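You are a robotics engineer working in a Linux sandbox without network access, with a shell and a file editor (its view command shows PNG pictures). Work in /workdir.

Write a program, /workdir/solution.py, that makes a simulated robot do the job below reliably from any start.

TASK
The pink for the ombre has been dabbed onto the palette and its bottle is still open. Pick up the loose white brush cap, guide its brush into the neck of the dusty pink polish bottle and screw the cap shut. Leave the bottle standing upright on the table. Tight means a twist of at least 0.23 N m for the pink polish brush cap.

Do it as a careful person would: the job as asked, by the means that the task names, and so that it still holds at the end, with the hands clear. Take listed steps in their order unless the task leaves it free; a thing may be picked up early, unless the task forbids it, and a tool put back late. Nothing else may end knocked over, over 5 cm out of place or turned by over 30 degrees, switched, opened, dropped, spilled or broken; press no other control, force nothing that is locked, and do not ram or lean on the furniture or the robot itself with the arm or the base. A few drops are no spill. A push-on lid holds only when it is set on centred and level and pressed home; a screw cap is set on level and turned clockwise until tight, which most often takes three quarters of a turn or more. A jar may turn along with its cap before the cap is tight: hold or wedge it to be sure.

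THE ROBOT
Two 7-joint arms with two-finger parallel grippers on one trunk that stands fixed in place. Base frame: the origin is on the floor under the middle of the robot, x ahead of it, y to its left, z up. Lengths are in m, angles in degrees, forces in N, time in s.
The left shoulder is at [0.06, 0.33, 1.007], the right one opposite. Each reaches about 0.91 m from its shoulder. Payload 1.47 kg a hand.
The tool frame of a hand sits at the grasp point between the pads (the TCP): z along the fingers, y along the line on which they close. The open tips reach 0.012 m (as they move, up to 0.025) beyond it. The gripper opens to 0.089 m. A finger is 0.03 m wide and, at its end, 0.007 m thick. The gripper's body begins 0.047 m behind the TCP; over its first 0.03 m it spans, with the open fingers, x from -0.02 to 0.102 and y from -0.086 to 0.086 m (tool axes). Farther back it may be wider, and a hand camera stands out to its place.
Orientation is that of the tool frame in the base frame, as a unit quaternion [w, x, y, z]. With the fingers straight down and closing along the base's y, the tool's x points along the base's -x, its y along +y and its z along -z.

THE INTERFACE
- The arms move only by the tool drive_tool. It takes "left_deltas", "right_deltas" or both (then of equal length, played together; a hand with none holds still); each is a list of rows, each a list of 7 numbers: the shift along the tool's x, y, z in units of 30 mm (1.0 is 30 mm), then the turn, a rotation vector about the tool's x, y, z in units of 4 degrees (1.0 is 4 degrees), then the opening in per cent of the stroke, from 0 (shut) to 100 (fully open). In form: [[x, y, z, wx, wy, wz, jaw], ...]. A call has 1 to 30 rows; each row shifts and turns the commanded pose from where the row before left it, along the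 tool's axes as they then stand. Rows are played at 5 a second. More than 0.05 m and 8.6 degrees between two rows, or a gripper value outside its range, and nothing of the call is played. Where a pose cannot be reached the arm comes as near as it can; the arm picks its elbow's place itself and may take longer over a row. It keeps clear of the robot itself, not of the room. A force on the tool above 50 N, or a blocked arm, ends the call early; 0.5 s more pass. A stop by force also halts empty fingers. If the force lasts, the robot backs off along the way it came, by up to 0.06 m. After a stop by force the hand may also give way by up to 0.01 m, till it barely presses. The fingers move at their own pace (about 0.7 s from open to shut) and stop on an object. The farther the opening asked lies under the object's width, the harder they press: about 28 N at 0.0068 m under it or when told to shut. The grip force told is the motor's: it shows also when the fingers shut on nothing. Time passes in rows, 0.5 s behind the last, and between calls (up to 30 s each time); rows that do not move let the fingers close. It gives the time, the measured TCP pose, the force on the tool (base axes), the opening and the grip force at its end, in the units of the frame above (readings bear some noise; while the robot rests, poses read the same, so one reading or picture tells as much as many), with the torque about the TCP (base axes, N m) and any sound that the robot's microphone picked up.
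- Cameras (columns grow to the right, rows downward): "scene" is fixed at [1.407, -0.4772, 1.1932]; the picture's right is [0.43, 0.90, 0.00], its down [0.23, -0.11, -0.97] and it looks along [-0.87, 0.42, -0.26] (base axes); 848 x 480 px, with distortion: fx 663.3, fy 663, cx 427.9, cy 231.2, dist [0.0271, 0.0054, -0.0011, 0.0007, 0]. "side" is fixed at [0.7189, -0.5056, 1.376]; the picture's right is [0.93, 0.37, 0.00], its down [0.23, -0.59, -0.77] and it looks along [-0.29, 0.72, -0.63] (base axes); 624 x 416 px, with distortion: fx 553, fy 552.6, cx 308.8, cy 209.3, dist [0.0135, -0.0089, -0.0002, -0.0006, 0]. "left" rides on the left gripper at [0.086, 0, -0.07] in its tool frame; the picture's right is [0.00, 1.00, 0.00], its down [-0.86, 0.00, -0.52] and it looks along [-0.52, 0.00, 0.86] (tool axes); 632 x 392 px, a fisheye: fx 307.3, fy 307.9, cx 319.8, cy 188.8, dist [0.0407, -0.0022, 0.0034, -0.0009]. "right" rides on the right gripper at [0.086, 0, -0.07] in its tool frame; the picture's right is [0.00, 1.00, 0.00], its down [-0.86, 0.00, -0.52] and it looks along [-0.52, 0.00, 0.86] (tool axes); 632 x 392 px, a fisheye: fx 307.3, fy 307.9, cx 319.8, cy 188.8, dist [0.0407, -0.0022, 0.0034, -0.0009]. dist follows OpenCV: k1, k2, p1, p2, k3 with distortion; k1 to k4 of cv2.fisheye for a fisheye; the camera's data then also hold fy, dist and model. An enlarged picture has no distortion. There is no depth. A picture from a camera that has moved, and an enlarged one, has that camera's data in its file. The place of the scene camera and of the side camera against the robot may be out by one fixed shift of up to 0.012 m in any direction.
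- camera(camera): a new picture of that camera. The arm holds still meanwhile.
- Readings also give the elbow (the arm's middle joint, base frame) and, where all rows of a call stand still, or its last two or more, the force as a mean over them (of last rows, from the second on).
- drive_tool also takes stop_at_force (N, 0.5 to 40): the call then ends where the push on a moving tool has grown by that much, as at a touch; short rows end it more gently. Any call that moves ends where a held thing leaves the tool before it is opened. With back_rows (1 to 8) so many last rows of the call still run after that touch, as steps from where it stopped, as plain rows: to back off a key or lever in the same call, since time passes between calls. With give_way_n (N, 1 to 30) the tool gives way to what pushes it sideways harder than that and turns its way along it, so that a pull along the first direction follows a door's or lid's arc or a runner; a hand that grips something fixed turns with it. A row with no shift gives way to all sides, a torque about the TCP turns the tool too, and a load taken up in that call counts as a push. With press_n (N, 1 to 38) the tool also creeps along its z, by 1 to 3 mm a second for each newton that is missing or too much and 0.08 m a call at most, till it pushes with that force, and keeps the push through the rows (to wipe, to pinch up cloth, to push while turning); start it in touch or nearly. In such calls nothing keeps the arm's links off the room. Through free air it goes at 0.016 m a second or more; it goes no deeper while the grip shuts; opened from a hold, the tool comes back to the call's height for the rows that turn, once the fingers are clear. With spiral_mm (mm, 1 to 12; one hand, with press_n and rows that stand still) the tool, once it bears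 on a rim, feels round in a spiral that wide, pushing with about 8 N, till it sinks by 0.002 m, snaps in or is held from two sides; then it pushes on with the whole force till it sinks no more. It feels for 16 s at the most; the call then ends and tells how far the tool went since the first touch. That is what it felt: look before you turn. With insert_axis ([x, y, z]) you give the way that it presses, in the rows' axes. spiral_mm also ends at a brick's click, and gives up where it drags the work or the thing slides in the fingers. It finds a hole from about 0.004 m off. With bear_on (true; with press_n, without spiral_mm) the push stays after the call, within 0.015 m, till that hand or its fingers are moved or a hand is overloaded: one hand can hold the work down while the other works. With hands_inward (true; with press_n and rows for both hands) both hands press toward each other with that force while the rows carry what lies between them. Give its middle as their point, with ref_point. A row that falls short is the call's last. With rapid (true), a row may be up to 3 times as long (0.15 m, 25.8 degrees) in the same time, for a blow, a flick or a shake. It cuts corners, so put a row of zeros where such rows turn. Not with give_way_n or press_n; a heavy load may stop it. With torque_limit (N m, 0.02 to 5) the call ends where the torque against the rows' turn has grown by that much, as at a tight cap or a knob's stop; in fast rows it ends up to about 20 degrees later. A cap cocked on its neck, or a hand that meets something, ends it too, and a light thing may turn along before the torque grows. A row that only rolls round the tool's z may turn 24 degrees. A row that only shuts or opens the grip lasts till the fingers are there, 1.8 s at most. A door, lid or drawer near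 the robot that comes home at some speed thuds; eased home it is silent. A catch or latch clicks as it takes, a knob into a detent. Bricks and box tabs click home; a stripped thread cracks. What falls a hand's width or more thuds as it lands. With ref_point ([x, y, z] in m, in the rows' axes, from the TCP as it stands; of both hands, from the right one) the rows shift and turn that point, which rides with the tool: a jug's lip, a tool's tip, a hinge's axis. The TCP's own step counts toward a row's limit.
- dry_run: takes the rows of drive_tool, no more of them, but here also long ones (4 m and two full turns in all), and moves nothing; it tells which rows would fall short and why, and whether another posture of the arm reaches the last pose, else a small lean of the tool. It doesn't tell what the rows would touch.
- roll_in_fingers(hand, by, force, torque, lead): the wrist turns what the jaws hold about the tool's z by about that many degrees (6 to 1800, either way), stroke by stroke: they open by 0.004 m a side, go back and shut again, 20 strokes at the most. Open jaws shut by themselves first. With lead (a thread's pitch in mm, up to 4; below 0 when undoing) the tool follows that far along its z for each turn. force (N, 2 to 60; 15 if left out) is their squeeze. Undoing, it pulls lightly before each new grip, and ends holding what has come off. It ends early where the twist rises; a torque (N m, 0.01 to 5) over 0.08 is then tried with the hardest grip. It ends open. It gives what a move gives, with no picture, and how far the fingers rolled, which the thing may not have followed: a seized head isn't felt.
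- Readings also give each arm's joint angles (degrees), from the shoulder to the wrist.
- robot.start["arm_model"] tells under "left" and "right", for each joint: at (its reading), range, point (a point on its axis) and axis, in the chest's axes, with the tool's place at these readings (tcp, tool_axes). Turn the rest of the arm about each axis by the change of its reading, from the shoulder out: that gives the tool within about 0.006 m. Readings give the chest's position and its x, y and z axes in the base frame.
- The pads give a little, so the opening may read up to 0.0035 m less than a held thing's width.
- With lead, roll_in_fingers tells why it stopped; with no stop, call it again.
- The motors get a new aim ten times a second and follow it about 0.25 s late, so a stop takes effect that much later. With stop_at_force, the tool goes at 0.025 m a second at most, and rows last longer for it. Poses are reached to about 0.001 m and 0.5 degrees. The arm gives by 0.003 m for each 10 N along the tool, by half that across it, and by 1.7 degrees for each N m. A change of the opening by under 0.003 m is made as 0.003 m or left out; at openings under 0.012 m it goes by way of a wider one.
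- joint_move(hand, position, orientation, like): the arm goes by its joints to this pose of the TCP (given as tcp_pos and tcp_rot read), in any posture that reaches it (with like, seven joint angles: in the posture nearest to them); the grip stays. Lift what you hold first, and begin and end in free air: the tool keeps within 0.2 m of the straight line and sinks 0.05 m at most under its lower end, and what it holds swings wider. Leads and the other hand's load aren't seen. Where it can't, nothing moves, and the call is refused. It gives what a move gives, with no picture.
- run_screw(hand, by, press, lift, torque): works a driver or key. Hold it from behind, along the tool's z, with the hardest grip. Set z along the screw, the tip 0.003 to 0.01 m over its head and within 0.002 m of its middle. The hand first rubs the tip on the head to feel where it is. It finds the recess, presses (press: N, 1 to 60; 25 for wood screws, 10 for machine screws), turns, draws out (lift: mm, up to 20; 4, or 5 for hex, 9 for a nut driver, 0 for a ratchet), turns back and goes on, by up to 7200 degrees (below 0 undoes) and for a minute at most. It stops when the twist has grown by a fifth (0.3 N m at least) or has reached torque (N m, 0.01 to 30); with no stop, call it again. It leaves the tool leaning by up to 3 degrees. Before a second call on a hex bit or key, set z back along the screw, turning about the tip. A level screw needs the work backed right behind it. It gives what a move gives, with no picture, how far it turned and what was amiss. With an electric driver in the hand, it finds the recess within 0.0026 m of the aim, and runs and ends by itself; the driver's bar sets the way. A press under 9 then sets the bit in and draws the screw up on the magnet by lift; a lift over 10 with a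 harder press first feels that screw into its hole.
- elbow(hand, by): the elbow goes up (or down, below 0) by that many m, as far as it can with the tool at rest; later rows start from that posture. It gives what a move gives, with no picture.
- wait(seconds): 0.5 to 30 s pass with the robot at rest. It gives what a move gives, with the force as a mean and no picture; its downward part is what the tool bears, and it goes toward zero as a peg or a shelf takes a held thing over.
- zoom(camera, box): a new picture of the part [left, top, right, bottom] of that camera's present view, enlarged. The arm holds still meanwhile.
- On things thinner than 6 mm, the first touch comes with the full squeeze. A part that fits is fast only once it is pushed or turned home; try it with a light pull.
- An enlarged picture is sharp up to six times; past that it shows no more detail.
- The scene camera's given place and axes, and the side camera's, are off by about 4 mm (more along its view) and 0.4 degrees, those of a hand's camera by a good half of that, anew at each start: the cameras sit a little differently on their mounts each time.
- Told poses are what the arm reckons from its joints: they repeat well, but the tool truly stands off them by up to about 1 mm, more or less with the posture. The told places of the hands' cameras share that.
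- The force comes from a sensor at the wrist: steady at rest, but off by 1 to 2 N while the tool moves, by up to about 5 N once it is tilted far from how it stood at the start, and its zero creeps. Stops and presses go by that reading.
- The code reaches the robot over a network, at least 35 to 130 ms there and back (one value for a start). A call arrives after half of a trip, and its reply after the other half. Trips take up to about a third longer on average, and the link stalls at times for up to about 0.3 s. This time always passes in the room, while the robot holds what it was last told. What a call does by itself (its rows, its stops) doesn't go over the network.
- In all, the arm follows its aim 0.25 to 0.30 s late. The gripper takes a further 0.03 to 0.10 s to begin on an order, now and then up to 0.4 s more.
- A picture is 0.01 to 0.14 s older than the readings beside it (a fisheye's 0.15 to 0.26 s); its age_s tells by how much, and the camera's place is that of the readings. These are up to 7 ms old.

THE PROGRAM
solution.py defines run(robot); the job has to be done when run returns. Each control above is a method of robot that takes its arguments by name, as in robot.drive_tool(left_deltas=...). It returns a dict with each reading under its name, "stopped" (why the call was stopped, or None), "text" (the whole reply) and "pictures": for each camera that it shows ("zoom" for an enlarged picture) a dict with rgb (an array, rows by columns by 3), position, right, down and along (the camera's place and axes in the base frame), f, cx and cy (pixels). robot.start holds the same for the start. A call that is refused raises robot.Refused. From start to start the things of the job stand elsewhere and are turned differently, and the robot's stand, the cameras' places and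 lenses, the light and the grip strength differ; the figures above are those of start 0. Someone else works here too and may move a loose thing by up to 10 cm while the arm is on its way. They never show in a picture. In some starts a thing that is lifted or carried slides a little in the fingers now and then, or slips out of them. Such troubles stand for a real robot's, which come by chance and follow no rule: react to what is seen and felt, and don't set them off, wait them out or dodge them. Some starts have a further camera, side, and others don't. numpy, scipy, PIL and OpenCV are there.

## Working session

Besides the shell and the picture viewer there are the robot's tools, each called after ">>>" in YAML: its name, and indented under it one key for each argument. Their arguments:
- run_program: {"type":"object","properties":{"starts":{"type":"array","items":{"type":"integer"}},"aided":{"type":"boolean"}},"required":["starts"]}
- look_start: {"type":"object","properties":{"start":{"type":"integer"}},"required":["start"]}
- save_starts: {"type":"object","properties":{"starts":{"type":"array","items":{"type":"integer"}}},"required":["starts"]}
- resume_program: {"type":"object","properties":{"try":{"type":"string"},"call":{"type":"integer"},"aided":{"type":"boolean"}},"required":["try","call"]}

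Start 0 reads:
t: 0.0
left_tcp_pos: [0.4236, 0.1865, 1.0066]
left_tcp_rot: [0.0, 0.0, 1.0, 0.0]
left_ft_force: [0.0, 0.0, 0.0]
left_moment: [0.0, 0.0, 0.0]
left_gripper_width: 0.0888
left_grasp_force: 0.2
left_joint angles: [38.5, -17.1, -15.1, 127.3, -4.7, 69.4, -154.3]
left_elbow: [0.0391, 0.3639, 1.3019]
right_tcp_pos: [0.4258, -0.1813, 1.0296]
right_tcp_rot: [0.0, 0.001, 1.0, 0.001]
right_ft_force: [0.0, 0.0, 0.0]
right_moment: [0.0, 0.0, 0.0]
right_gripper_width: 0.0888
right_grasp_force: 0.0
right_joint angles: [81.7, -27.2, -49.3, 122.5, -20.7, 76.9, -139.3]
right_elbow: [0.0839, -0.4378, 1.2829]
chest position: [-0.0, -0.0, 1.007]
chest axes: [[1.0, -0.0002, 0.0], [0.0002, 1.0, 0.0], [0.0, 0.0, 1.0]]
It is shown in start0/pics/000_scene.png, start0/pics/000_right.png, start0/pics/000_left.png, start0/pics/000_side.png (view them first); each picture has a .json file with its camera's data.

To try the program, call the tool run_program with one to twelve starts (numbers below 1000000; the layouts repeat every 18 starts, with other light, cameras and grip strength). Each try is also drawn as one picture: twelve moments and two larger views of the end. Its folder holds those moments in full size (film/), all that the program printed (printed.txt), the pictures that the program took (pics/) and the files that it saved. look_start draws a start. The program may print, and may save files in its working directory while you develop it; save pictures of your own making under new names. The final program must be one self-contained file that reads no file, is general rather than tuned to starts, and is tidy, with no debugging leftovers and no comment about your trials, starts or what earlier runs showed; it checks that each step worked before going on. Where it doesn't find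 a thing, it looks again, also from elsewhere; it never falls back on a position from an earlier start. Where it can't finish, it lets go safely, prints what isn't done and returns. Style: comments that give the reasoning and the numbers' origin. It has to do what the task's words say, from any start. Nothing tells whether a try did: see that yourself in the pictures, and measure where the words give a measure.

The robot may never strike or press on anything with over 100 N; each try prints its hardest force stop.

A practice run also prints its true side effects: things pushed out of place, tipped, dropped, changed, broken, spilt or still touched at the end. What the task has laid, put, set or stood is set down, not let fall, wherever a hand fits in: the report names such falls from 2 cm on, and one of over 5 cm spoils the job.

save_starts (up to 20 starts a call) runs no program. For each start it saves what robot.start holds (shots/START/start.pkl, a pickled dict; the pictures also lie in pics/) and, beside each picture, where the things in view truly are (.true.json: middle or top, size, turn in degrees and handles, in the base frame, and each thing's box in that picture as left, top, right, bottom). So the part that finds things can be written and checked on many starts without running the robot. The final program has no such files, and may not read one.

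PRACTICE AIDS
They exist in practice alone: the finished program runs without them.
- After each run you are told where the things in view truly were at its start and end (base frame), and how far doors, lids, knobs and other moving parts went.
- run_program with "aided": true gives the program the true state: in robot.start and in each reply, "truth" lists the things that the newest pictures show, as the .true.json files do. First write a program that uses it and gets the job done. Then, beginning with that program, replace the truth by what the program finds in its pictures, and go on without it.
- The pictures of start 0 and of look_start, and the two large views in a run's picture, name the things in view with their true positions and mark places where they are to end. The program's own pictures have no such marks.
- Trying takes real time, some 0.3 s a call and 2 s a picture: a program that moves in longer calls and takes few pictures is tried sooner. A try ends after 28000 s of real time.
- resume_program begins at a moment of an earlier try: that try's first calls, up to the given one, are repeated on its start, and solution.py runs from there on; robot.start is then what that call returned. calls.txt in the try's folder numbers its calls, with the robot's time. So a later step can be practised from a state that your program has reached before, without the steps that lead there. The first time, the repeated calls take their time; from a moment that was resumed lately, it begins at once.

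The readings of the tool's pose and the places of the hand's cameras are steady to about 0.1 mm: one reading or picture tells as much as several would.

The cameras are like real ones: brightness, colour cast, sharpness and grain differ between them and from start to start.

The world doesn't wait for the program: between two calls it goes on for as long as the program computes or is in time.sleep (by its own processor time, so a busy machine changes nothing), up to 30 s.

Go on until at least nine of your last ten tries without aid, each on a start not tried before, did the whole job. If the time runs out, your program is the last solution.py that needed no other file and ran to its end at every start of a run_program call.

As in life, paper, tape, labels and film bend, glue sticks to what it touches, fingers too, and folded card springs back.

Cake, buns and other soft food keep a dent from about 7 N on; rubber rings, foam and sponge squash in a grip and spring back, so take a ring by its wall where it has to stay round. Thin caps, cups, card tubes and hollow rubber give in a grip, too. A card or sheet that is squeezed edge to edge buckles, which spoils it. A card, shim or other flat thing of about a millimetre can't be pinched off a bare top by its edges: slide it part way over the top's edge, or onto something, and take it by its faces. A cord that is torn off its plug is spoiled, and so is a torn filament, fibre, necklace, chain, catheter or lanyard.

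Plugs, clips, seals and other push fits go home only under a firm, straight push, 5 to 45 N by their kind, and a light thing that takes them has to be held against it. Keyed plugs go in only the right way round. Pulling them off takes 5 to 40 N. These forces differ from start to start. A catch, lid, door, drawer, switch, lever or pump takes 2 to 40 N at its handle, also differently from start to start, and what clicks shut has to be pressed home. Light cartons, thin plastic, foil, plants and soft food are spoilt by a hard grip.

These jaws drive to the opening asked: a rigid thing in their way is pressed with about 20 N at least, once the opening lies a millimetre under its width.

```bash
cd /workdir; ls -laR . | head -60; cat start0/pics/*.json; nproc; python3 -c "import cv2, scipy, numpy; print(cv2.__version__, scipy.__version__, numpy.__version__)"
```

```text
.:
total 16
drwxr-xr-x  4 agent agent 4096 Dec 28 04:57 .
drwxr-xr-x 22 root  root  4096 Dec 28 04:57 ..
drwxr-xr-x  2 agent agent 4096 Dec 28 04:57 pics
drwxr-xr-x  3 agent agent 4096 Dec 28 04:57 start0

./pics:
total 8
drwxr-xr-x 2 agent agent 4096 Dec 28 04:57 .
drwxr-xr-x 4 agent agent 4096 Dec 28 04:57 ..

./start0:
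total 12
drwxr-xr-x 3 agent agent 4096 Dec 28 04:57 .
drwxr-xr-x 4 agent agent 4096 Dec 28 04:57 ..
drwxr-xr-x 2 agent agent 4096 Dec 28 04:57 pics

./start0/pics:
total 1440
drwxr-xr-x 2 agent agent   4096 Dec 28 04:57 .
drwxr-xr-x 3 agent agent   4096 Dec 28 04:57 ..
-rw-r--r-- 1 agent agent    274 Jan  1  1970 000_left.json
-rw-r--r-- 1 agent agent 320587 Jan  1  1970 000_left.png
-rw-r--r-- 1 agent agent    273 Jan  1  1970 000_right.json
-rw-r--r-- 1 agent agent 316672 Jan  1  1970 000_right.png
-rw-r--r-- 1 agent agent    275 Jan  1  1970 000_scene.json
-rw-r--r-- 1 agent agent 423302 Jan  1  1970 000_scene.png
-rw-r--r-- 1 agent agent    277 Jan  1  1970 000_side.json
-rw-r--r-- 1 agent agent 377316 Jan  1  1970 000_side.png
{"position": [0.3378, 0.1856, 1.0764], "right": [0.0005, 1.0, -0.0003], "down": [0.8564, -0.0002, 0.5164], "along": [0.5164, -0.0005, -0.8564], "f": 307.3, "cx": 319.8, "cy": 188.8, "fy": 307.9, "dist": [0.0407, -0.0022, 0.0034, -0.0009], "model": "fisheye", "age_s": 0.244}{"position": [0.3401, -0.1815, 1.0989], "right": [0.0005, 1.0, 0.0005], "down": [0.8565, -0.0006, 0.5161], "along": [0.5162, 0.0002, -0.8565], "f": 307.3, "cx": 319.8, "cy": 188.8, "fy": 307.9, "dist": [0.0407, -0.0022, 0.0034, -0.0009], "model": "fisheye", "age_s": 0.238}{"position": [1.407, -0.4772, 1.1932], "right": [0.4332, 0.9013, 0.0], "down": [0.2322, -0.1116, -0.9662], "along": [-0.8709, 0.4186, -0.2576], "f": 663.3, "cx": 427.9, "cy": 231.2, "fy": 663.0, "dist": [0.0271, 0.0054, -0.0011, 0.0007, 0], "model": "radial", "age_s": 0.048}{"position": [0.7189, -0.5056, 1.376], "right": [0.9295, 0.3689, 0.0], "down": [0.2338, -0.5892, -0.7734], "along": [-0.2853, 0.7189, -0.6339], "f": 553.0, "cx": 308.8, "cy": 209.3, "fy": 552.6, "dist": [0.0135, -0.0089, -0.0002, -0.0006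, 0], "model": "radial", "age_s": 0.068}2
4.12.0 1.16.1 2.3.5
```

View /workdir/start0/pics/000_scene.png

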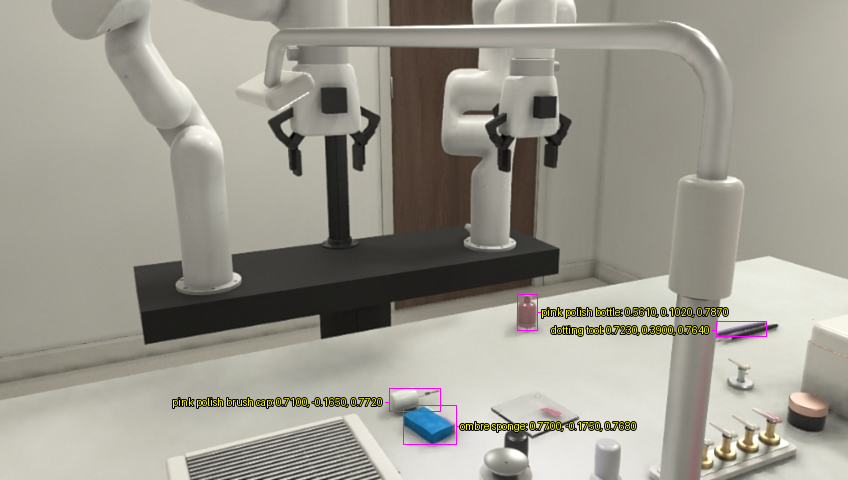

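View /workdir/start0/pics/000_right.png

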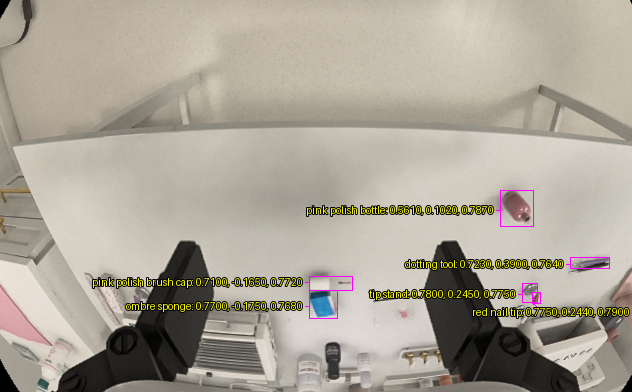

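View /workdir/start0/pics/000_left.png

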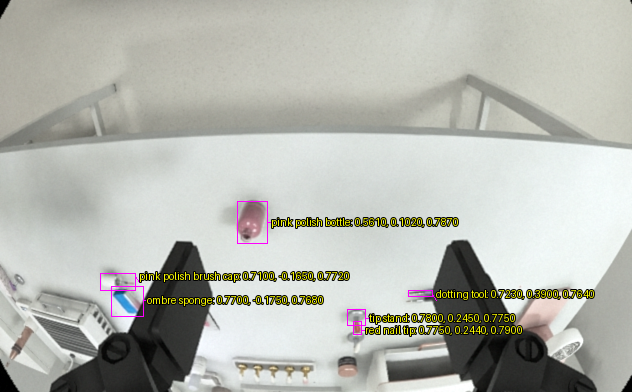

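View /workdir/start0/pics/000_side.png

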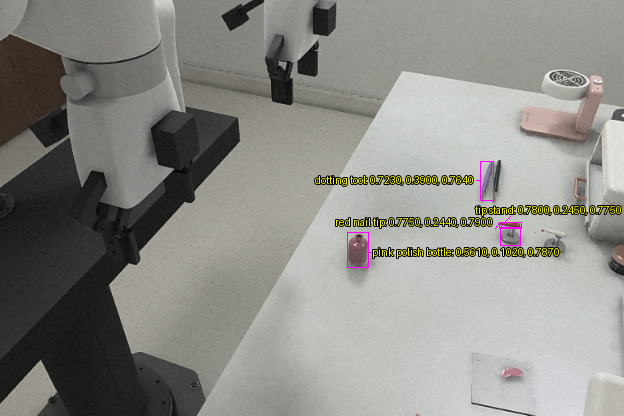

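>>> save_starts:
  starts: [0,1,2,3,4,5,6,7,8,9,10,11,12,13,14,15,16,17]

```text
shots/0: start.pkl, pics/000_scene.true.json, pics/000_right.true.json, pics/000_left.true.json, pics/000_side.true.json
shots/1: start.pkl, pics/000_scene.true.json, pics/000_right.true.json, pics/000_left.true.json, pics/000_side.true.json
shots/2: start.pkl, pics/000_scene.true.json, pics/000_right.true.json, pics/000_left.true.json, pics/000_side.true.json
shots/3: start.pkl, pics/000_scene.true.json, pics/000_right.true.json, pics/000_left.true.json, pics/000_side.true.json
shots/4: start.pkl, pics/000_scene.true.json, pics/000_right.true.json, pics/000_left.true.json, pics/000_side.true.json
shots/5: start.pkl, pics/000_scene.true.json, pics/000_right.true.json, pics/000_left.true.json, pics/000_side.true.json
shots/6: start.pkl, pics/000_scene.true.json, pics/000_right.true.json, pics/000_left.true.json, pics/000_side.true.json
shots/7: start.pkl, pics/000_scene.true.json, pics/000_right.true.json, pics/000_left.true.json, pics/000_side.true.json
shots/8: start.pkl, pics/000_scene.true.json, pics/000_right.true.json, pics/000_left.true.json, pics/000_side.true.json
shots/9: start.pkl, pics/000_scene.true.json, pics/000_right.true.json, pics/000_left.true.json, pics/000_side.true.json
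shots/10: start.pkl, pics/000_scene.true.json, pics/000_right.true.json, pics/000_left.true.json, pics/000_side.true.json
shots/11: start.pkl, pics/000_scene.true.json, pics/000_right.true.json, pics/000_left.true.json, pics/000_side.true.json
shots/12: start.pkl, pics/000_scene.true.json, pics/000_right.true.json, pics/000_left.true.json, pics/000_side.true.json
shots/13: start.pkl, pics/000_scene.true.json, pics/000_right.true.json, pics/000_left.true.json, pics/000_side.true.json
shots/14: start.pkl, pics/000_scene.true.json, pics/000_right.true.json, pics/000_left.true.json, pics/000_side.true.json
shots/15: start.pkl, pics/000_scene.true.json, pics/000_right.true.json, pics/000_left.true.json, pics/000_side.true.json
shots/16: start.pkl, pics/000_scene.true.json, pics/000_right.true.json, pics/000_left.true.json, pics/000_side.true.json
shots/17: start.pkl, pics/000_scene.true.json, pics/000_right.true.json, pics/000_left.true.json, pics/000_side.true.json
```

```bash
cd /workdir; ls shots/0 shots/0/pics; cat shots/0/pics/000_scene.true.json; echo; cat shots/0/pics/000_right.true.json; echo; python3 -c "
import pickle
d=pickle.load(open('shots/0/start.pkl','rb'))
for k,v in d.items():
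    if k=='pictures':
        for c,p in v.items(): print(c,{a:(b if a!='rgb' else b.shape) for a,b in p.items()})
    else: print(k,':',v)
"
```

```text
shots/0:
pics
start.pkl

shots/0/pics:
000_left.json
000_left.png
000_left.true.json
000_right.json
000_right.png
000_right.true.json
000_scene.json
000_scene.png
000_scene.true.json
000_side.json
000_side.png
000_side.true.json
{"time_s": 0.0, "things": [{"name": "pink polish bottle", "centre": [0.561, 0.102, 0.787], "size": [0.032, 0.034, 0.055], "yaw": 25.0, "tilt": 0, "foot_top_z": [0.76, 0.815], "box": [517, 294, 537, 330]}, {"name": "pink polish brush cap", "centre": [0.71, -0.165, 0.772], "size": [0.024, 0.024, 0.067], "yaw": 90.0, "tilt": 91, "foot_top_z": [0.759, 0.784], "box": [389, 388, 440, 411]}, {"name": "red nail tip", "centre": [0.775, 0.244, 0.79], "size": [0.033, 0.012, 0.004], "yaw": -170.0, "tilt": 1, "foot_top_z": [0.788, 0.793]}, {"name": "ombre sponge", "centre": [0.77, -0.175, 0.768], "corners": [[0.799, -0.185, 0.767], [0.791, -0.153, 0.767], [0.74, -0.165, 0.769], [0.749, -0.198, 0.775]], "top_z": 0.776, "box": [403, 405, 456, 444]}, {"name": "tip stand", "centre": [0.78, 0.245, 0.775], "size": [0.032, 0.032, 0.03], "yaw": -170.0, "tilt": 0, "foot_top_z": [0.76, 0.79]}, {"name": "dotting tool", "centre": [0.723, 0.39, 0.764], "size": [0.009, 0.009, 0.13], "yaw": 179.0, "tilt": 90, "foot_top_z": [0.759, 0.77], "box": [716, 321, 766, 336]}]}
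{"time_s": 0.0, "things": [{"name": "pink polish bottle", "centre": [0.561, 0.102, 0.787], "size": [0.032, 0.034, 0.055], "yaw": 25.0, "tilt": 0, "foot_top_z": [0.76, 0.815], "box": [500, 190, 533, 226]}, {"name": "pink polish brush cap", "centre": [0.71, -0.165, 0.772], "size": [0.024, 0.024, 0.067], "yaw": 90.0, "tilt": 91, "foot_top_z": [0.759, 0.784], "box": [309, 276, 352, 290]}, {"name": "red nail tip", "centre": [0.775, 0.244, 0.79], "size": [0.033, 0.012, 0.004], "yaw": -170.0, "tilt": 1, "foot_top_z": [0.788, 0.793], "box": [532, 292, 540, 303]}, {"name": "ombre sponge", "centre": [0.77, -0.175, 0.768], "corners": [[0.799, -0.185, 0.767], [0.791, -0.153, 0.767], [0.74, -0.165, 0.769], [0.749, -0.198, 0.775]], "top_z": 0.776, "box": [309, 290, 337, 318]}, {"name": "tip stand", "centre": [0.78, 0.245, 0.775], "size": [0.032, 0.032, 0.03], "yaw": -170.0, "tilt": 0, "foot_top_z": [0.76, 0.79], "box": [522, 283, 537, 302]}, {"name": "dotting tool", "centre": [0.723, 0.39, 0.764], "size": [0.009, 0.009, 0.13], "yaw": 179.0, "tilt": 90, "foot_top_z": [0.759, 0.77], "box": [570, 257, 609, 268]}]}
stopped : None
text : t: 0.0
left_tcp_pos: [0.4236, 0.1865, 1.0066]
left_tcp_rot: [0.0, 0.0, 1.0, 0.0]
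left_ft_force: [0.0, 0.0, 0.0]
left_moment: [0.0, 0.0, 0.0]
left_gripper_width: 0.0888
left_grasp_force: 0.2
left_joint angles: [38.5, -17.1, -15.1, 127.3, -4.7, 69.4, -154.3]
left_elbow: [0.0391, 0.3639, 1.3019]
right_tcp_pos: [0.4258, -0.1813, 1.0296]
right_tcp_rot: [0.0, 0.001, 1.0, 0.001]
right_ft_force: [0.0, 0.0, 0.0]
right_moment: [0.0, 0.0, 0.0]
right_gripper_width: 0.0888
right_grasp_force: 0.0
right_joint angles: [81.7, -27.2, -49.3, 122.5, -20.7, 76.9, -139.3]
right_elbow: [0.0839, -0.4378, 1.2829]
chest position: [-0.0, -0.0, 1.007]
chest axes: [[1.0, -0.0002, 0.0], [0.0002, 1.0, 0.0], [0.0, 0.0, 1.0]]
t : 0.0
left_tcp_pos : [0.4236, 0.1865, 1.0066]
left_tcp_rot : [0.0, 0.0, 1.0, 0.0]
left_ft_force : [0.0, 0.0, 0.0]
left_moment : [0.0, 0.0, 0.0]
left_gripper_width : 0.0888
left_grasp_force : 0.2
left_joint angles : [38.5, -17.1, -15.1, 127.3, -4.7, 69.4, -154.3]
left_elbow : [0.0391, 0.3639, 1.3019]
right_tcp_pos : [0.4258, -0.1813, 1.0296]
right_tcp_rot : [0.0, 0.001, 1.0, 0.001]
right_ft_force : [0.0, 0.0, 0.0]
right_moment : [0.0, 0.0, 0.0]
right_gripper_width : 0.0888
right_grasp_force : 0.0
right_joint angles : [81.7, -27.2, -49.3, 122.5, -20.7, 76.9, -139.3]
right_elbow : [0.0839, -0.4378, 1.2829]
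chest position : [-0.0, -0.0, 1.007]
chest axes : [[1.0, -0.0002, 0.0], [0.0002, 1.0, 0.0], [0.0, 0.0, 1.0]]
scene {'position': array([ 1.407 , -0.4772,  1.1932]), 'right': array([0.4332, 0.9013, 0.    ]), 'down': array([ 0.2322, -0.1116, -0.9662]), 'along': array([-0.8709,  0.4186, -0.2576]), 'f': 663.3, 'cx': 427.9, 'cy': 231.2, 'fy': 663.0, 'dist': array([ 0.0271,  0.0054, -0.0011,  0.0007,  0.    ]), 'model': 'radial', 'age_s': 0.048, 'rgb': (480, 848, 3)}
right {'position': array([ 0.3401, -0.1815,  1.0989]), 'right': array([5.e-04, 1.e+00, 5.e-04]), 'down': array([ 8.565e-01, -6.000e-04,  5.161e-01]), 'along': array([ 5.162e-01,  2.000e-04, -8.565e-01]), 'f': 307.3, 'cx': 319.8, 'cy': 188.8, 'fy': 307.9, 'dist': array([ 0.0407, -0.0022,  0.0034, -0.0009]), 'model': 'fisheye', 'age_s': 0.238, 'rgb': (392, 632, 3)}
left {'position': array([0.3378, 0.1856, 1.0764]), 'right': array([ 5.e-04,  1.e+00, -3.e-04]), 'down': array([ 8.564e-01, -2.000e-04,  5.164e-01]), 'along': array([ 5.164e-01, -5.000e-04, -8.564e-01]), 'f': 307.3, 'cx': 319.8, 'cy': 188.8, 'fy': 307.9, 'dist': array([ 0.0407, -0.0022,  0.0034, -0.0009]), 'model': 'fisheye', 'age_s': 0.244, 'rgb': (392, 632, 3)}
side {'position': array([ 0.7189, -0.5056,  1.376 ]), 'right': array([0.9295, 0.3689, 0.    ]), 'down': array([ 0.2338, -0.5892, -0.7734]), 'along': array([-0.2853,  0.7189, -0.6339]), 'f': 553.0, 'cx': 308.8, 'cy': 209.3, 'fy': 552.6, 'dist': array([ 0.0135, -0.0089, -0.0002, -0.0006,  0.    ]), 'model': 'radial', 'age_s': 0.068, 'rgb': (416, 624, 3)}
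arm_model : {'left': {'at': [38.49, -17.11, -15.12, 127.28, -4.73, 69.36, -154.34], 'range': [[-175.0, 175.0], [-116.0, 118.0], [-175.0, 175.0], [-3.0, 181.0], [-175.0, 175.0], [-95.0, 178.0], [-175.0, 175.0]], 'point': [[0.06, 0.33, 0.0], [0.06, 0.33, 0.0], [-0.0075, 0.3836, 0.28], [0.039, 0.3642, 0.2949], [0.3551, 0.2193, 0.2463], [0.3551, 0.2193, 0.2463], [0.4236, 0.1864, 0.1493]], 'axis': [[0.0, 0.0, -1.0], [0.6223, 0.7827, 0.0], [0.2303, -0.1831, -0.9557], [0.4057, 0.9108, -0.0767], [-0.8433, 0.4053, 0.3529], [0.4334, 0.9012, 0.0004], [0.0002, -0.0005, 1.0]], 'slides': [False, False, False, False, False, False, False], 'tcp': [0.4236, 0.1865, -0.0005], 'tool_axes': [[-1.0, 0.0004, 0.0002], [0.0004, 1.0, 0.0005], [-0.0002, 0.0005, -1.0]]}, 'right': {'at': [81.68, -27.15, -49.3, 122.5, -20.75, 76.85, -139.33], 'range': [[-175.0, 175.0], [-116.0, 118.0], [-175.0, 175.0], [-3.0, 181.0], [-175.0, 175.0], [-95.0, 178.0], [-175.0, 175.0]], 'point': [[0.06, -0.33, 0.0], [0.06, -0.33, 0.0], [0.0406, -0.4623, 0.2607], [0.0844, -0.4379, 0.2763], [0.368, -0.2309, 0.2691], [0.368, -0.2309, 0.2691], [0.4256, -0.1813, 0.1721]], 'axis': [[0.0, 0.0, 1.0], [-0.9895, 0.1448, 0.0], [-0.0661, -0.4515, 0.8898], [-0.5476, 0.7619, 0.346], [0.739, 0.6342, -0.2272], [-0.6511, 0.759, 0.001], [-0.0004, 0.001, -1.0]], 'slides': [False, False, False, False, False, False, False], 'tcp': [0.4255, -0.1811, 0.0223], 'tool_axes': [[-1.0, 0.0007, 0.0004], [0.0007, 1.0, 0.001], [-0.0004, 0.001, -1.0]]}}
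```

```bash
cd /workdir; python3 -c "
import pickle, json, glob
for s in range(18):
    d=pickle.load(open(f'shots/{s}/start.pkl','rb'))
    th={}
    for f in glob.glob(f'shots/{s}/pics/*.true.json'):
        for t in json.load(open(f))['things']:
            th.setdefault(t['name'],t).setdefault('cams',[])
            if 'box' in t: th[t['name']]['cams'].append(f.split('_')[-1].split('.')[0])
    print('==',s,list(d['pictures']),d['left_tcp_pos'],d['right_tcp_pos'],d['chest position'], d['pictures']['scene']['position'])
    for n,t in th.items():
        print('   ',n,t['centre'],t.get('size'),t.get('yaw'),t.get('tilt'),t.get('foot_top_z'),t['cams'])
"
python3 - <<E
from PIL import Image
import os
for cam,(w,h) in dict(scene=(848,480),right=(632,392),left=(632,392)).items():
  for k in range(2):
    im=Image.new('RGB',(w*3,h*3))
    for i in range(9):
        im.paste(Image.open(f'/workdir/shots/{k*9+i}/pics/000_{cam}.png'),((i%3)*w,(i//3)*h))
    im.save(f'/tmp/m_{cam}{k}.png')
E
```

```text
== 0 ['scene', 'right', 'left', 'side'] [0.4236, 0.1865, 1.0066] [0.4258, -0.1813, 1.0296] [-0.0, -0.0, 1.007] [ 1.407  -0.4772  1.1932]
    pink polish bottle [0.561, 0.102, 0.787] [0.032, 0.034, 0.055] 25.0 0 [0.76, 0.815] ['side', 'scene', 'right', 'left']
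    pink polish brush cap [0.71, -0.165, 0.772] [0.024, 0.024, 0.067] 90.0 91 [0.759, 0.784] ['scene', 'right', 'left']
    red nail tip [0.775, 0.244, 0.79] [0.033, 0.012, 0.004] -170.0 1 [0.788, 0.793] ['side', 'right', 'left']
    ombre sponge [0.77, -0.175, 0.768] None None None None ['scene', 'right', 'left']
    tip stand [0.78, 0.245, 0.775] [0.032, 0.032, 0.03] -170.0 0 [0.76, 0.79] ['side', 'right', 'left']
    dotting tool [0.723, 0.39, 0.764] [0.009, 0.009, 0.13] 179.0 90 [0.759, 0.77] ['side', 'scene', 'right', 'left']
== 1 ['scene', 'right', 'left', 'side'] [0.4329, 0.1641, 1.0032] [0.442, -0.1366, 0.9949] [0.0001, -0.0, 1.007] [ 1.063  -0.3956  1.1006]
    pink polish bottle [0.674, 0.062, 0.787] [0.032, 0.034, 0.055] 91.0 0 [0.76, 0.815] ['side', 'scene', 'left']
    pink polish brush cap [0.71, -0.165, 0.772] [0.024, 0.024, 0.067] 90.0 91 [0.759, 0.784] ['side', 'right', 'left']
    ombre sponge [0.77, -0.175, 0.768] None None None None ['side', 'right', 'left']
    red nail tip [0.775, 0.244, 0.79] [0.033, 0.012, 0.004] -170.0 1 [0.788, 0.793] ['scene', 'right', 'left']
    tip stand [0.78, 0.245, 0.775] [0.032, 0.032, 0.03] -170.0 0 [0.76, 0.79] ['scene', 'right', 'left']
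    acrylic palette [0.8, -0.046, 0.764] [0.076, 0.076, 0.008] -82.0 0 [0.76, 0.767] ['side', 'scene', 'right', 'left']
    dotting tool [0.722, 0.39, 0.764] [0.009, 0.009, 0.13] 179.0 90 [0.759, 0.77] ['scene', 'right']
== 2 ['scene', 'right', 'left', 'side'] [0.4188, 0.1982, 1.0823] [0.4055, -0.2233, 1.0747] [-0.0001, 0.0, 1.007] [ 0.7852 -0.6887  1.2583]
    pink polish bottle [0.809, 0.013, 0.787] [0.032, 0.034, 0.055] 57.0 0 [0.76, 0.815] ['side', 'scene', 'right', 'left']
    pink polish brush cap [0.66, -0.215, 0.772] [0.024, 0.024, 0.067] 90.0 91 [0.759, 0.784] ['side', 'scene', 'right', 'left']
    red nail tip [0.725, 0.194, 0.79] [0.033, 0.012, 0.004] -170.0 1 [0.788, 0.793] ['side', 'scene', 'right', 'left']
    dotting tool [0.673, 0.34, 0.764] [0.009, 0.009, 0.13] 179.0 90 [0.759, 0.77] ['side', 'scene', 'right', 'left']
    ombre sponge [0.72, -0.225, 0.768] None None None None ['side', 'right', 'left']
    tip stand [0.73, 0.195, 0.775] [0.032, 0.032, 0.03] -170.0 0 [0.76, 0.79] ['side', 'scene', 'right', 'left']
    liner brush [0.69, 0.345, 0.764] [0.009, 0.009, 0.14] -178.0 90 [0.759, 0.77] ['side', 'scene', 'right', 'left']
== 3 ['scene', 'right', 'left', 'side'] [0.432, 0.1662, 1.0007] [0.4467, -0.1208, 1.0142] [0.0, 0.0001, 1.0069] [ 0.8169 -0.5313  1.1736]
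    pink polish bottle [0.695, 0.074, 0.787] [0.032, 0.034, 0.055] -100.0 0 [0.76, 0.815] ['side', 'scene', 'left']
    pink polish brush cap [0.71, -0.115, 0.772] [0.024, 0.024, 0.067] 90.0 91 [0.759, 0.784] ['side', 'right', 'left']
    ombre sponge [0.77, -0.125, 0.768] None None None None ['side', 'right']
    red nail tip [0.775, 0.294, 0.79] [0.033, 0.012, 0.004] -170.0 1 [0.788, 0.793] ['scene', 'right', 'left']
    tip stand [0.78, 0.295, 0.775] [0.032, 0.032, 0.03] -170.0 0 [0.76, 0.79] ['scene', 'right', 'left']
    acrylic palette [0.8, 0.004, 0.764] [0.076, 0.076, 0.008] -82.0 0 [0.76, 0.767] ['side', 'scene', 'right', 'left']
== 4 ['scene', 'right', 'left', 'side'] [0.4337, 0.1611, 1.0362] [0.4145, -0.2065, 1.0617] [-0.0002, 0.0001, 1.007] [ 1.1302 -0.3822  1.0809]
    pink polish bottle [0.586, 0.058, 0.787] [0.032, 0.034, 0.055] 162.0 0 [0.76, 0.815] ['side', 'scene', 'right', 'left']
== 5 ['scene', 'right', 'left', 'side'] [0.4299, 0.1714, 1.0297] [0.442, -0.1383, 1.051] [0.0001, 0.0, 1.007] [1.0691 0.3101 1.2125]
    pink polish bottle [0.543, 0.081, 0.787] [0.032, 0.034, 0.055] 145.0 0 [0.76, 0.815] ['side', 'scene', 'right', 'left']
    pink polish brush cap [0.71, -0.115, 0.772] [0.024, 0.024, 0.067] 90.0 91 [0.759, 0.784] ['side', 'scene', 'right', 'left']
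    ombre sponge [0.77, -0.125, 0.768] None None None None ['scene', 'right', 'left']
    red nail tip [0.775, 0.294, 0.79] [0.033, 0.012, 0.004] -170.0 1 [0.788, 0.793] ['side', 'right', 'left']
== 6 ['scene', 'right', 'left', 'side'] [0.3863, 0.2549, 1.1012] [0.3831, -0.0843, 1.0744] [-0.0002, -0.0, 1.0069] [1.1738 0.9251 1.3173]
    pink polish bottle [0.77, 0.193, 0.787] [0.032, 0.034, 0.055] -104.0 0 [0.76, 0.815] ['side', 'scene', 'left']
    pink polish brush cap [0.71, -0.115, 0.772] [0.024, 0.024, 0.067] 90.0 91 [0.759, 0.784] ['side', 'scene', 'right', 'left']
== 7 ['scene', 'right', 'left', 'side'] [0.4649, 0.2678, 1.0079] [0.5043, -0.0888, 1.0219] [-0.0001, -0.0002, 1.0069] [ 1.0579 -0.4518  1.0717]
    pink polish bottle [0.687, 0.221, 0.787] [0.032, 0.034, 0.055] -64.0 0 [0.76, 0.815] ['side', 'scene', 'right', 'left']
    pink polish brush cap [0.76, -0.165, 0.772] [0.024, 0.024, 0.067] 90.0 91 [0.759, 0.784] ['side', 'right', 'left']
    dotting tool [0.773, 0.39, 0.764] [0.009, 0.009, 0.13] 179.0 90 [0.759, 0.77] ['scene', 'right', 'left']
    ombre sponge [0.82, -0.175, 0.768] None None None None ['side', 'right', 'left']
    red nail tip [0.825, 0.244, 0.79] [0.033, 0.012, 0.004] -170.0 1 [0.788, 0.793] ['scene', 'right', 'left']
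    liner brush [0.79, 0.395, 0.764] [0.009, 0.009, 0.14] -178.0 90 [0.759, 0.77] ['scene', 'right', 'left']
    acrylic palette [0.85, -0.046, 0.764] [0.076, 0.076, 0.008] -82.0 0 [0.76, 0.767] ['side', 'scene', 'right', 'left']
    tip stand [0.83, 0.245, 0.775] [0.032, 0.032, 0.03] -170.0 0 [0.76, 0.79] ['scene', 'right', 'left']
== 8 ['scene', 'right', 'left', 'side'] [0.3585, 0.1577, 1.0883] [0.4091, -0.2166, 1.0668] [-0.0001, -0.0, 1.0069] [0.8769 0.558  1.1455]
    pink polish bottle [0.569, -0.006, 0.787] [0.032, 0.034, 0.055] -25.0 0 [0.76, 0.815] ['side', 'scene', 'right', 'left']
    pink polish brush cap [0.71, -0.165, 0.772] [0.024, 0.024, 0.067] 90.0 91 [0.759, 0.784] ['side', 'scene', 'right', 'left']
== 9 ['scene', 'right', 'left', 'side'] [0.3853, 0.0693, 1.0678] [0.4491, -0.235, 1.0009] [0.0, 0.0002, 1.007] [0.7892 0.463  1.1585]
    pink polish bottle [0.535, -0.07, 0.787] [0.032, 0.034, 0.055] -163.0 0 [0.76, 0.815] ['side', 'scene', 'right', 'left']
    pink polish brush cap [0.66, -0.165, 0.772] [0.024, 0.024, 0.067] 90.0 91 [0.759, 0.784] ['side', 'scene', 'right']
    ombre sponge [0.72, -0.175, 0.768] None None None None ['side', 'scene', 'right']
    acrylic palette [0.75, -0.046, 0.764] [0.076, 0.076, 0.008] -82.0 0 [0.76, 0.767] ['side', 'scene', 'right', 'left']
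    filter drawer [0.808, -0.37, 0.802] None None None None ['side', 'scene', 'right', 'left']
    pleated filter [0.823, -0.37, 0.806] [0.124, 0.112, 0.01] -90.0 0 [0.801, 0.811] ['side', 'scene', 'right', 'left']
== 10 ['scene', 'right', 'left', 'side'] [0.488, 0.1219, 1.0305] [0.4546, -0.2802, 1.0047] [0.0, 0.0001, 1.0069] [1.0219 0.301  1.0471]
    pink polish bottle [0.479, -0.019, 0.787] [0.032, 0.034, 0.055] 126.0 0 [0.76, 0.815] ['side', 'scene', 'right', 'left']
    pink polish brush cap [0.66, -0.215, 0.772] [0.024, 0.024, 0.067] 90.0 91 [0.759, 0.784] ['side', 'scene', 'right', 'left']
    red nail tip [0.725, 0.194, 0.79] [0.033, 0.012, 0.004] -170.0 1 [0.788, 0.793] ['side', 'right', 'left']
    ombre sponge [0.72, -0.225, 0.768] None None None None ['scene', 'right', 'left']
    tip stand [0.73, 0.195, 0.775] [0.032, 0.032, 0.03] -170.0 0 [0.76, 0.79] ['side', 'side', 'right', 'right', 'left', 'left']
    dotting tool [0.673, 0.34, 0.764] [0.009, 0.009, 0.13] 179.0 90 [0.759, 0.77] ['side', 'right', 'left']
    bare nail tip [0.795, 0.2, 0.79] [0.033, 0.012, 0.004] 175.0 1 [0.788, 0.793] ['side', 'right', 'left']
    liner brush [0.69, 0.345, 0.764] [0.009, 0.009, 0.14] -178.0 90 [0.759, 0.77] ['side', 'right', 'left']
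    acrylic palette [0.75, -0.096, 0.764] [0.076, 0.076, 0.008] -82.0 0 [0.76, 0.767] ['side', 'right', 'left']
    filter drawer [0.808, -0.42, 0.802] None None None None ['scene', 'right', 'left']
    pleated filter [0.823, -0.42, 0.806] [0.124, 0.112, 0.01] -90.0 0 [0.801, 0.811] ['right', 'left']
== 11 ['scene', 'right', 'left', 'side'] [0.3916, 0.2469, 1.101] [0.4324, -0.1648, 0.9991] [0.0001, 0.0002, 1.0072] [0.1515 0.6486 1.0745]
    pink polish bottle [0.695, 0.155, 0.787] [0.032, 0.034, 0.055] 135.0 0 [0.76, 0.815] ['side', 'scene', 'right', 'left']
    pink polish brush cap [0.71, -0.165, 0.772] [0.024, 0.024, 0.067] 90.0 91 [0.759, 0.784] ['side', 'scene', 'right', 'left']
    ombre sponge [0.77, -0.175, 0.768] None None None None ['side', 'scene', 'right', 'left']
== 12 ['scene', 'right', 'left', 'side'] [0.3994, 0.2342, 1.0991] [0.4591, -0.0587, 1.0372] [-0.0001, -0.0, 1.007] [1.2597 0.1368 1.0949]
    pink polish bottle [0.697, 0.242, 0.787] [0.032, 0.034, 0.055] -66.0 0 [0.76, 0.815] ['side', 'scene', 'right', 'left']
    pink polish brush cap [0.71, -0.165, 0.772] [0.024, 0.024, 0.067] 90.0 91 [0.759, 0.784] ['scene', 'right', 'left']
    ombre sponge [0.77, -0.175, 0.768] None None None None ['scene', 'right', 'left']
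    acrylic palette [0.8, -0.046, 0.764] [0.076, 0.076, 0.008] -82.0 0 [0.76, 0.767] ['side', 'scene', 'right']
== 13 ['scene', 'right', 'left', 'side'] [0.4147, 0.2054, 1.0733] [0.4834, -0.1181, 1.0237] [-0.0, 0.0002, 1.007] [ 1.2408 -0.1134  1.2389]
    pink polish bottle [0.78, 0.192, 0.787] [0.032, 0.034, 0.055] 169.0 0 [0.76, 0.815] ['side', 'scene', 'right', 'left']
    pink polish brush cap [0.71, -0.115, 0.772] [0.024, 0.024, 0.067] 90.0 91 [0.759, 0.784] ['side', 'scene', 'right', 'left']
    ombre sponge [0.77, -0.125, 0.768] None None None None ['side', 'scene', 'right', 'left']
    acrylic palette [0.8, 0.004, 0.764] [0.076, 0.076, 0.008] -82.0 0 [0.76, 0.767] ['side', 'scene', 'right', 'left']
== 14 ['scene', 'right', 'left', 'side'] [0.4189, 0.1969, 1.0324] [0.4137, -0.2073, 1.0611] [0.0001, -0.0, 1.007] [0.9441 0.5803 1.1851]
    pink polish bottle [0.669, 0.042, 0.787] [0.032, 0.034, 0.055] -155.0 0 [0.76, 0.815] ['side', 'scene', 'right', 'left']
== 15 ['scene', 'right', 'left', 'side'] [0.4477, 0.1172, 0.9947] [0.3629, -0.1472, 1.0876] [-0.0004, 0.0, 1.0068] [1.1318 0.0999 1.2201]
    pink polish bottle [0.527, -0.02, 0.787] [0.032, 0.034, 0.055] 48.0 0 [0.76, 0.815] ['side', 'scene', 'right', 'left']
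    red nail tip [0.775, 0.244, 0.79] [0.033, 0.012, 0.004] -170.0 1 [0.788, 0.793] ['right', 'left']
    tip stand [0.78, 0.245, 0.775] [0.032, 0.032, 0.03] -170.0 0 [0.76, 0.79] ['right', 'left']
== 16 ['scene', 'right', 'left', 'side'] [0.462, 0.1941, 0.9947] [0.4813, -0.3017, 1.0327] [-0.0, -0.0001, 1.007] [0.9685 0.5084 1.0984]
    pink polish bottle [0.612, -0.051, 0.787] [0.032, 0.034, 0.055] -53.0 0 [0.76, 0.815] ['side', 'scene', 'right', 'left']
    pink polish brush cap [0.76, -0.165, 0.772] [0.024, 0.024, 0.067] 90.0 91 [0.759, 0.784] ['side', 'scene', 'right', 'left']
    red nail tip [0.825, 0.244, 0.79] [0.033, 0.012, 0.004] -170.0 1 [0.788, 0.793] ['right', 'left']
    tip stand [0.83, 0.245, 0.775] [0.032, 0.032, 0.03] -170.0 0 [0.76, 0.79] ['right', 'left']
    dotting tool [0.773, 0.39, 0.764] [0.009, 0.009, 0.13] 179.0 90 [0.759, 0.77] ['right', 'left']
    ombre sponge [0.82, -0.175, 0.768] None None None None ['scene', 'right', 'left']
== 17 ['scene', 'right', 'left', 'side'] [0.4364, 0.1547, 1.0561] [0.4137, -0.2072, 1.0278] [0.0001, 0.0, 1.0072] [0.1108 0.5365 1.11  ]
    pink polish bottle [0.555, 0.033, 0.787] [0.032, 0.034, 0.055] 107.0 0 [0.76, 0.815] ['side', 'scene', 'right', 'left']
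    pink polish brush cap [0.71, -0.215, 0.772] [0.024, 0.024, 0.067] 90.0 91 [0.759, 0.784] ['side', 'scene', 'right', 'left']
    red nail tip [0.775, 0.194, 0.79] [0.033, 0.012, 0.004] -170.0 1 [0.788, 0.793] ['side', 'scene', 'right', 'left']
    ombre sponge [0.77, -0.225, 0.768] None None None None ['side', 'scene', 'right', 'left']
```

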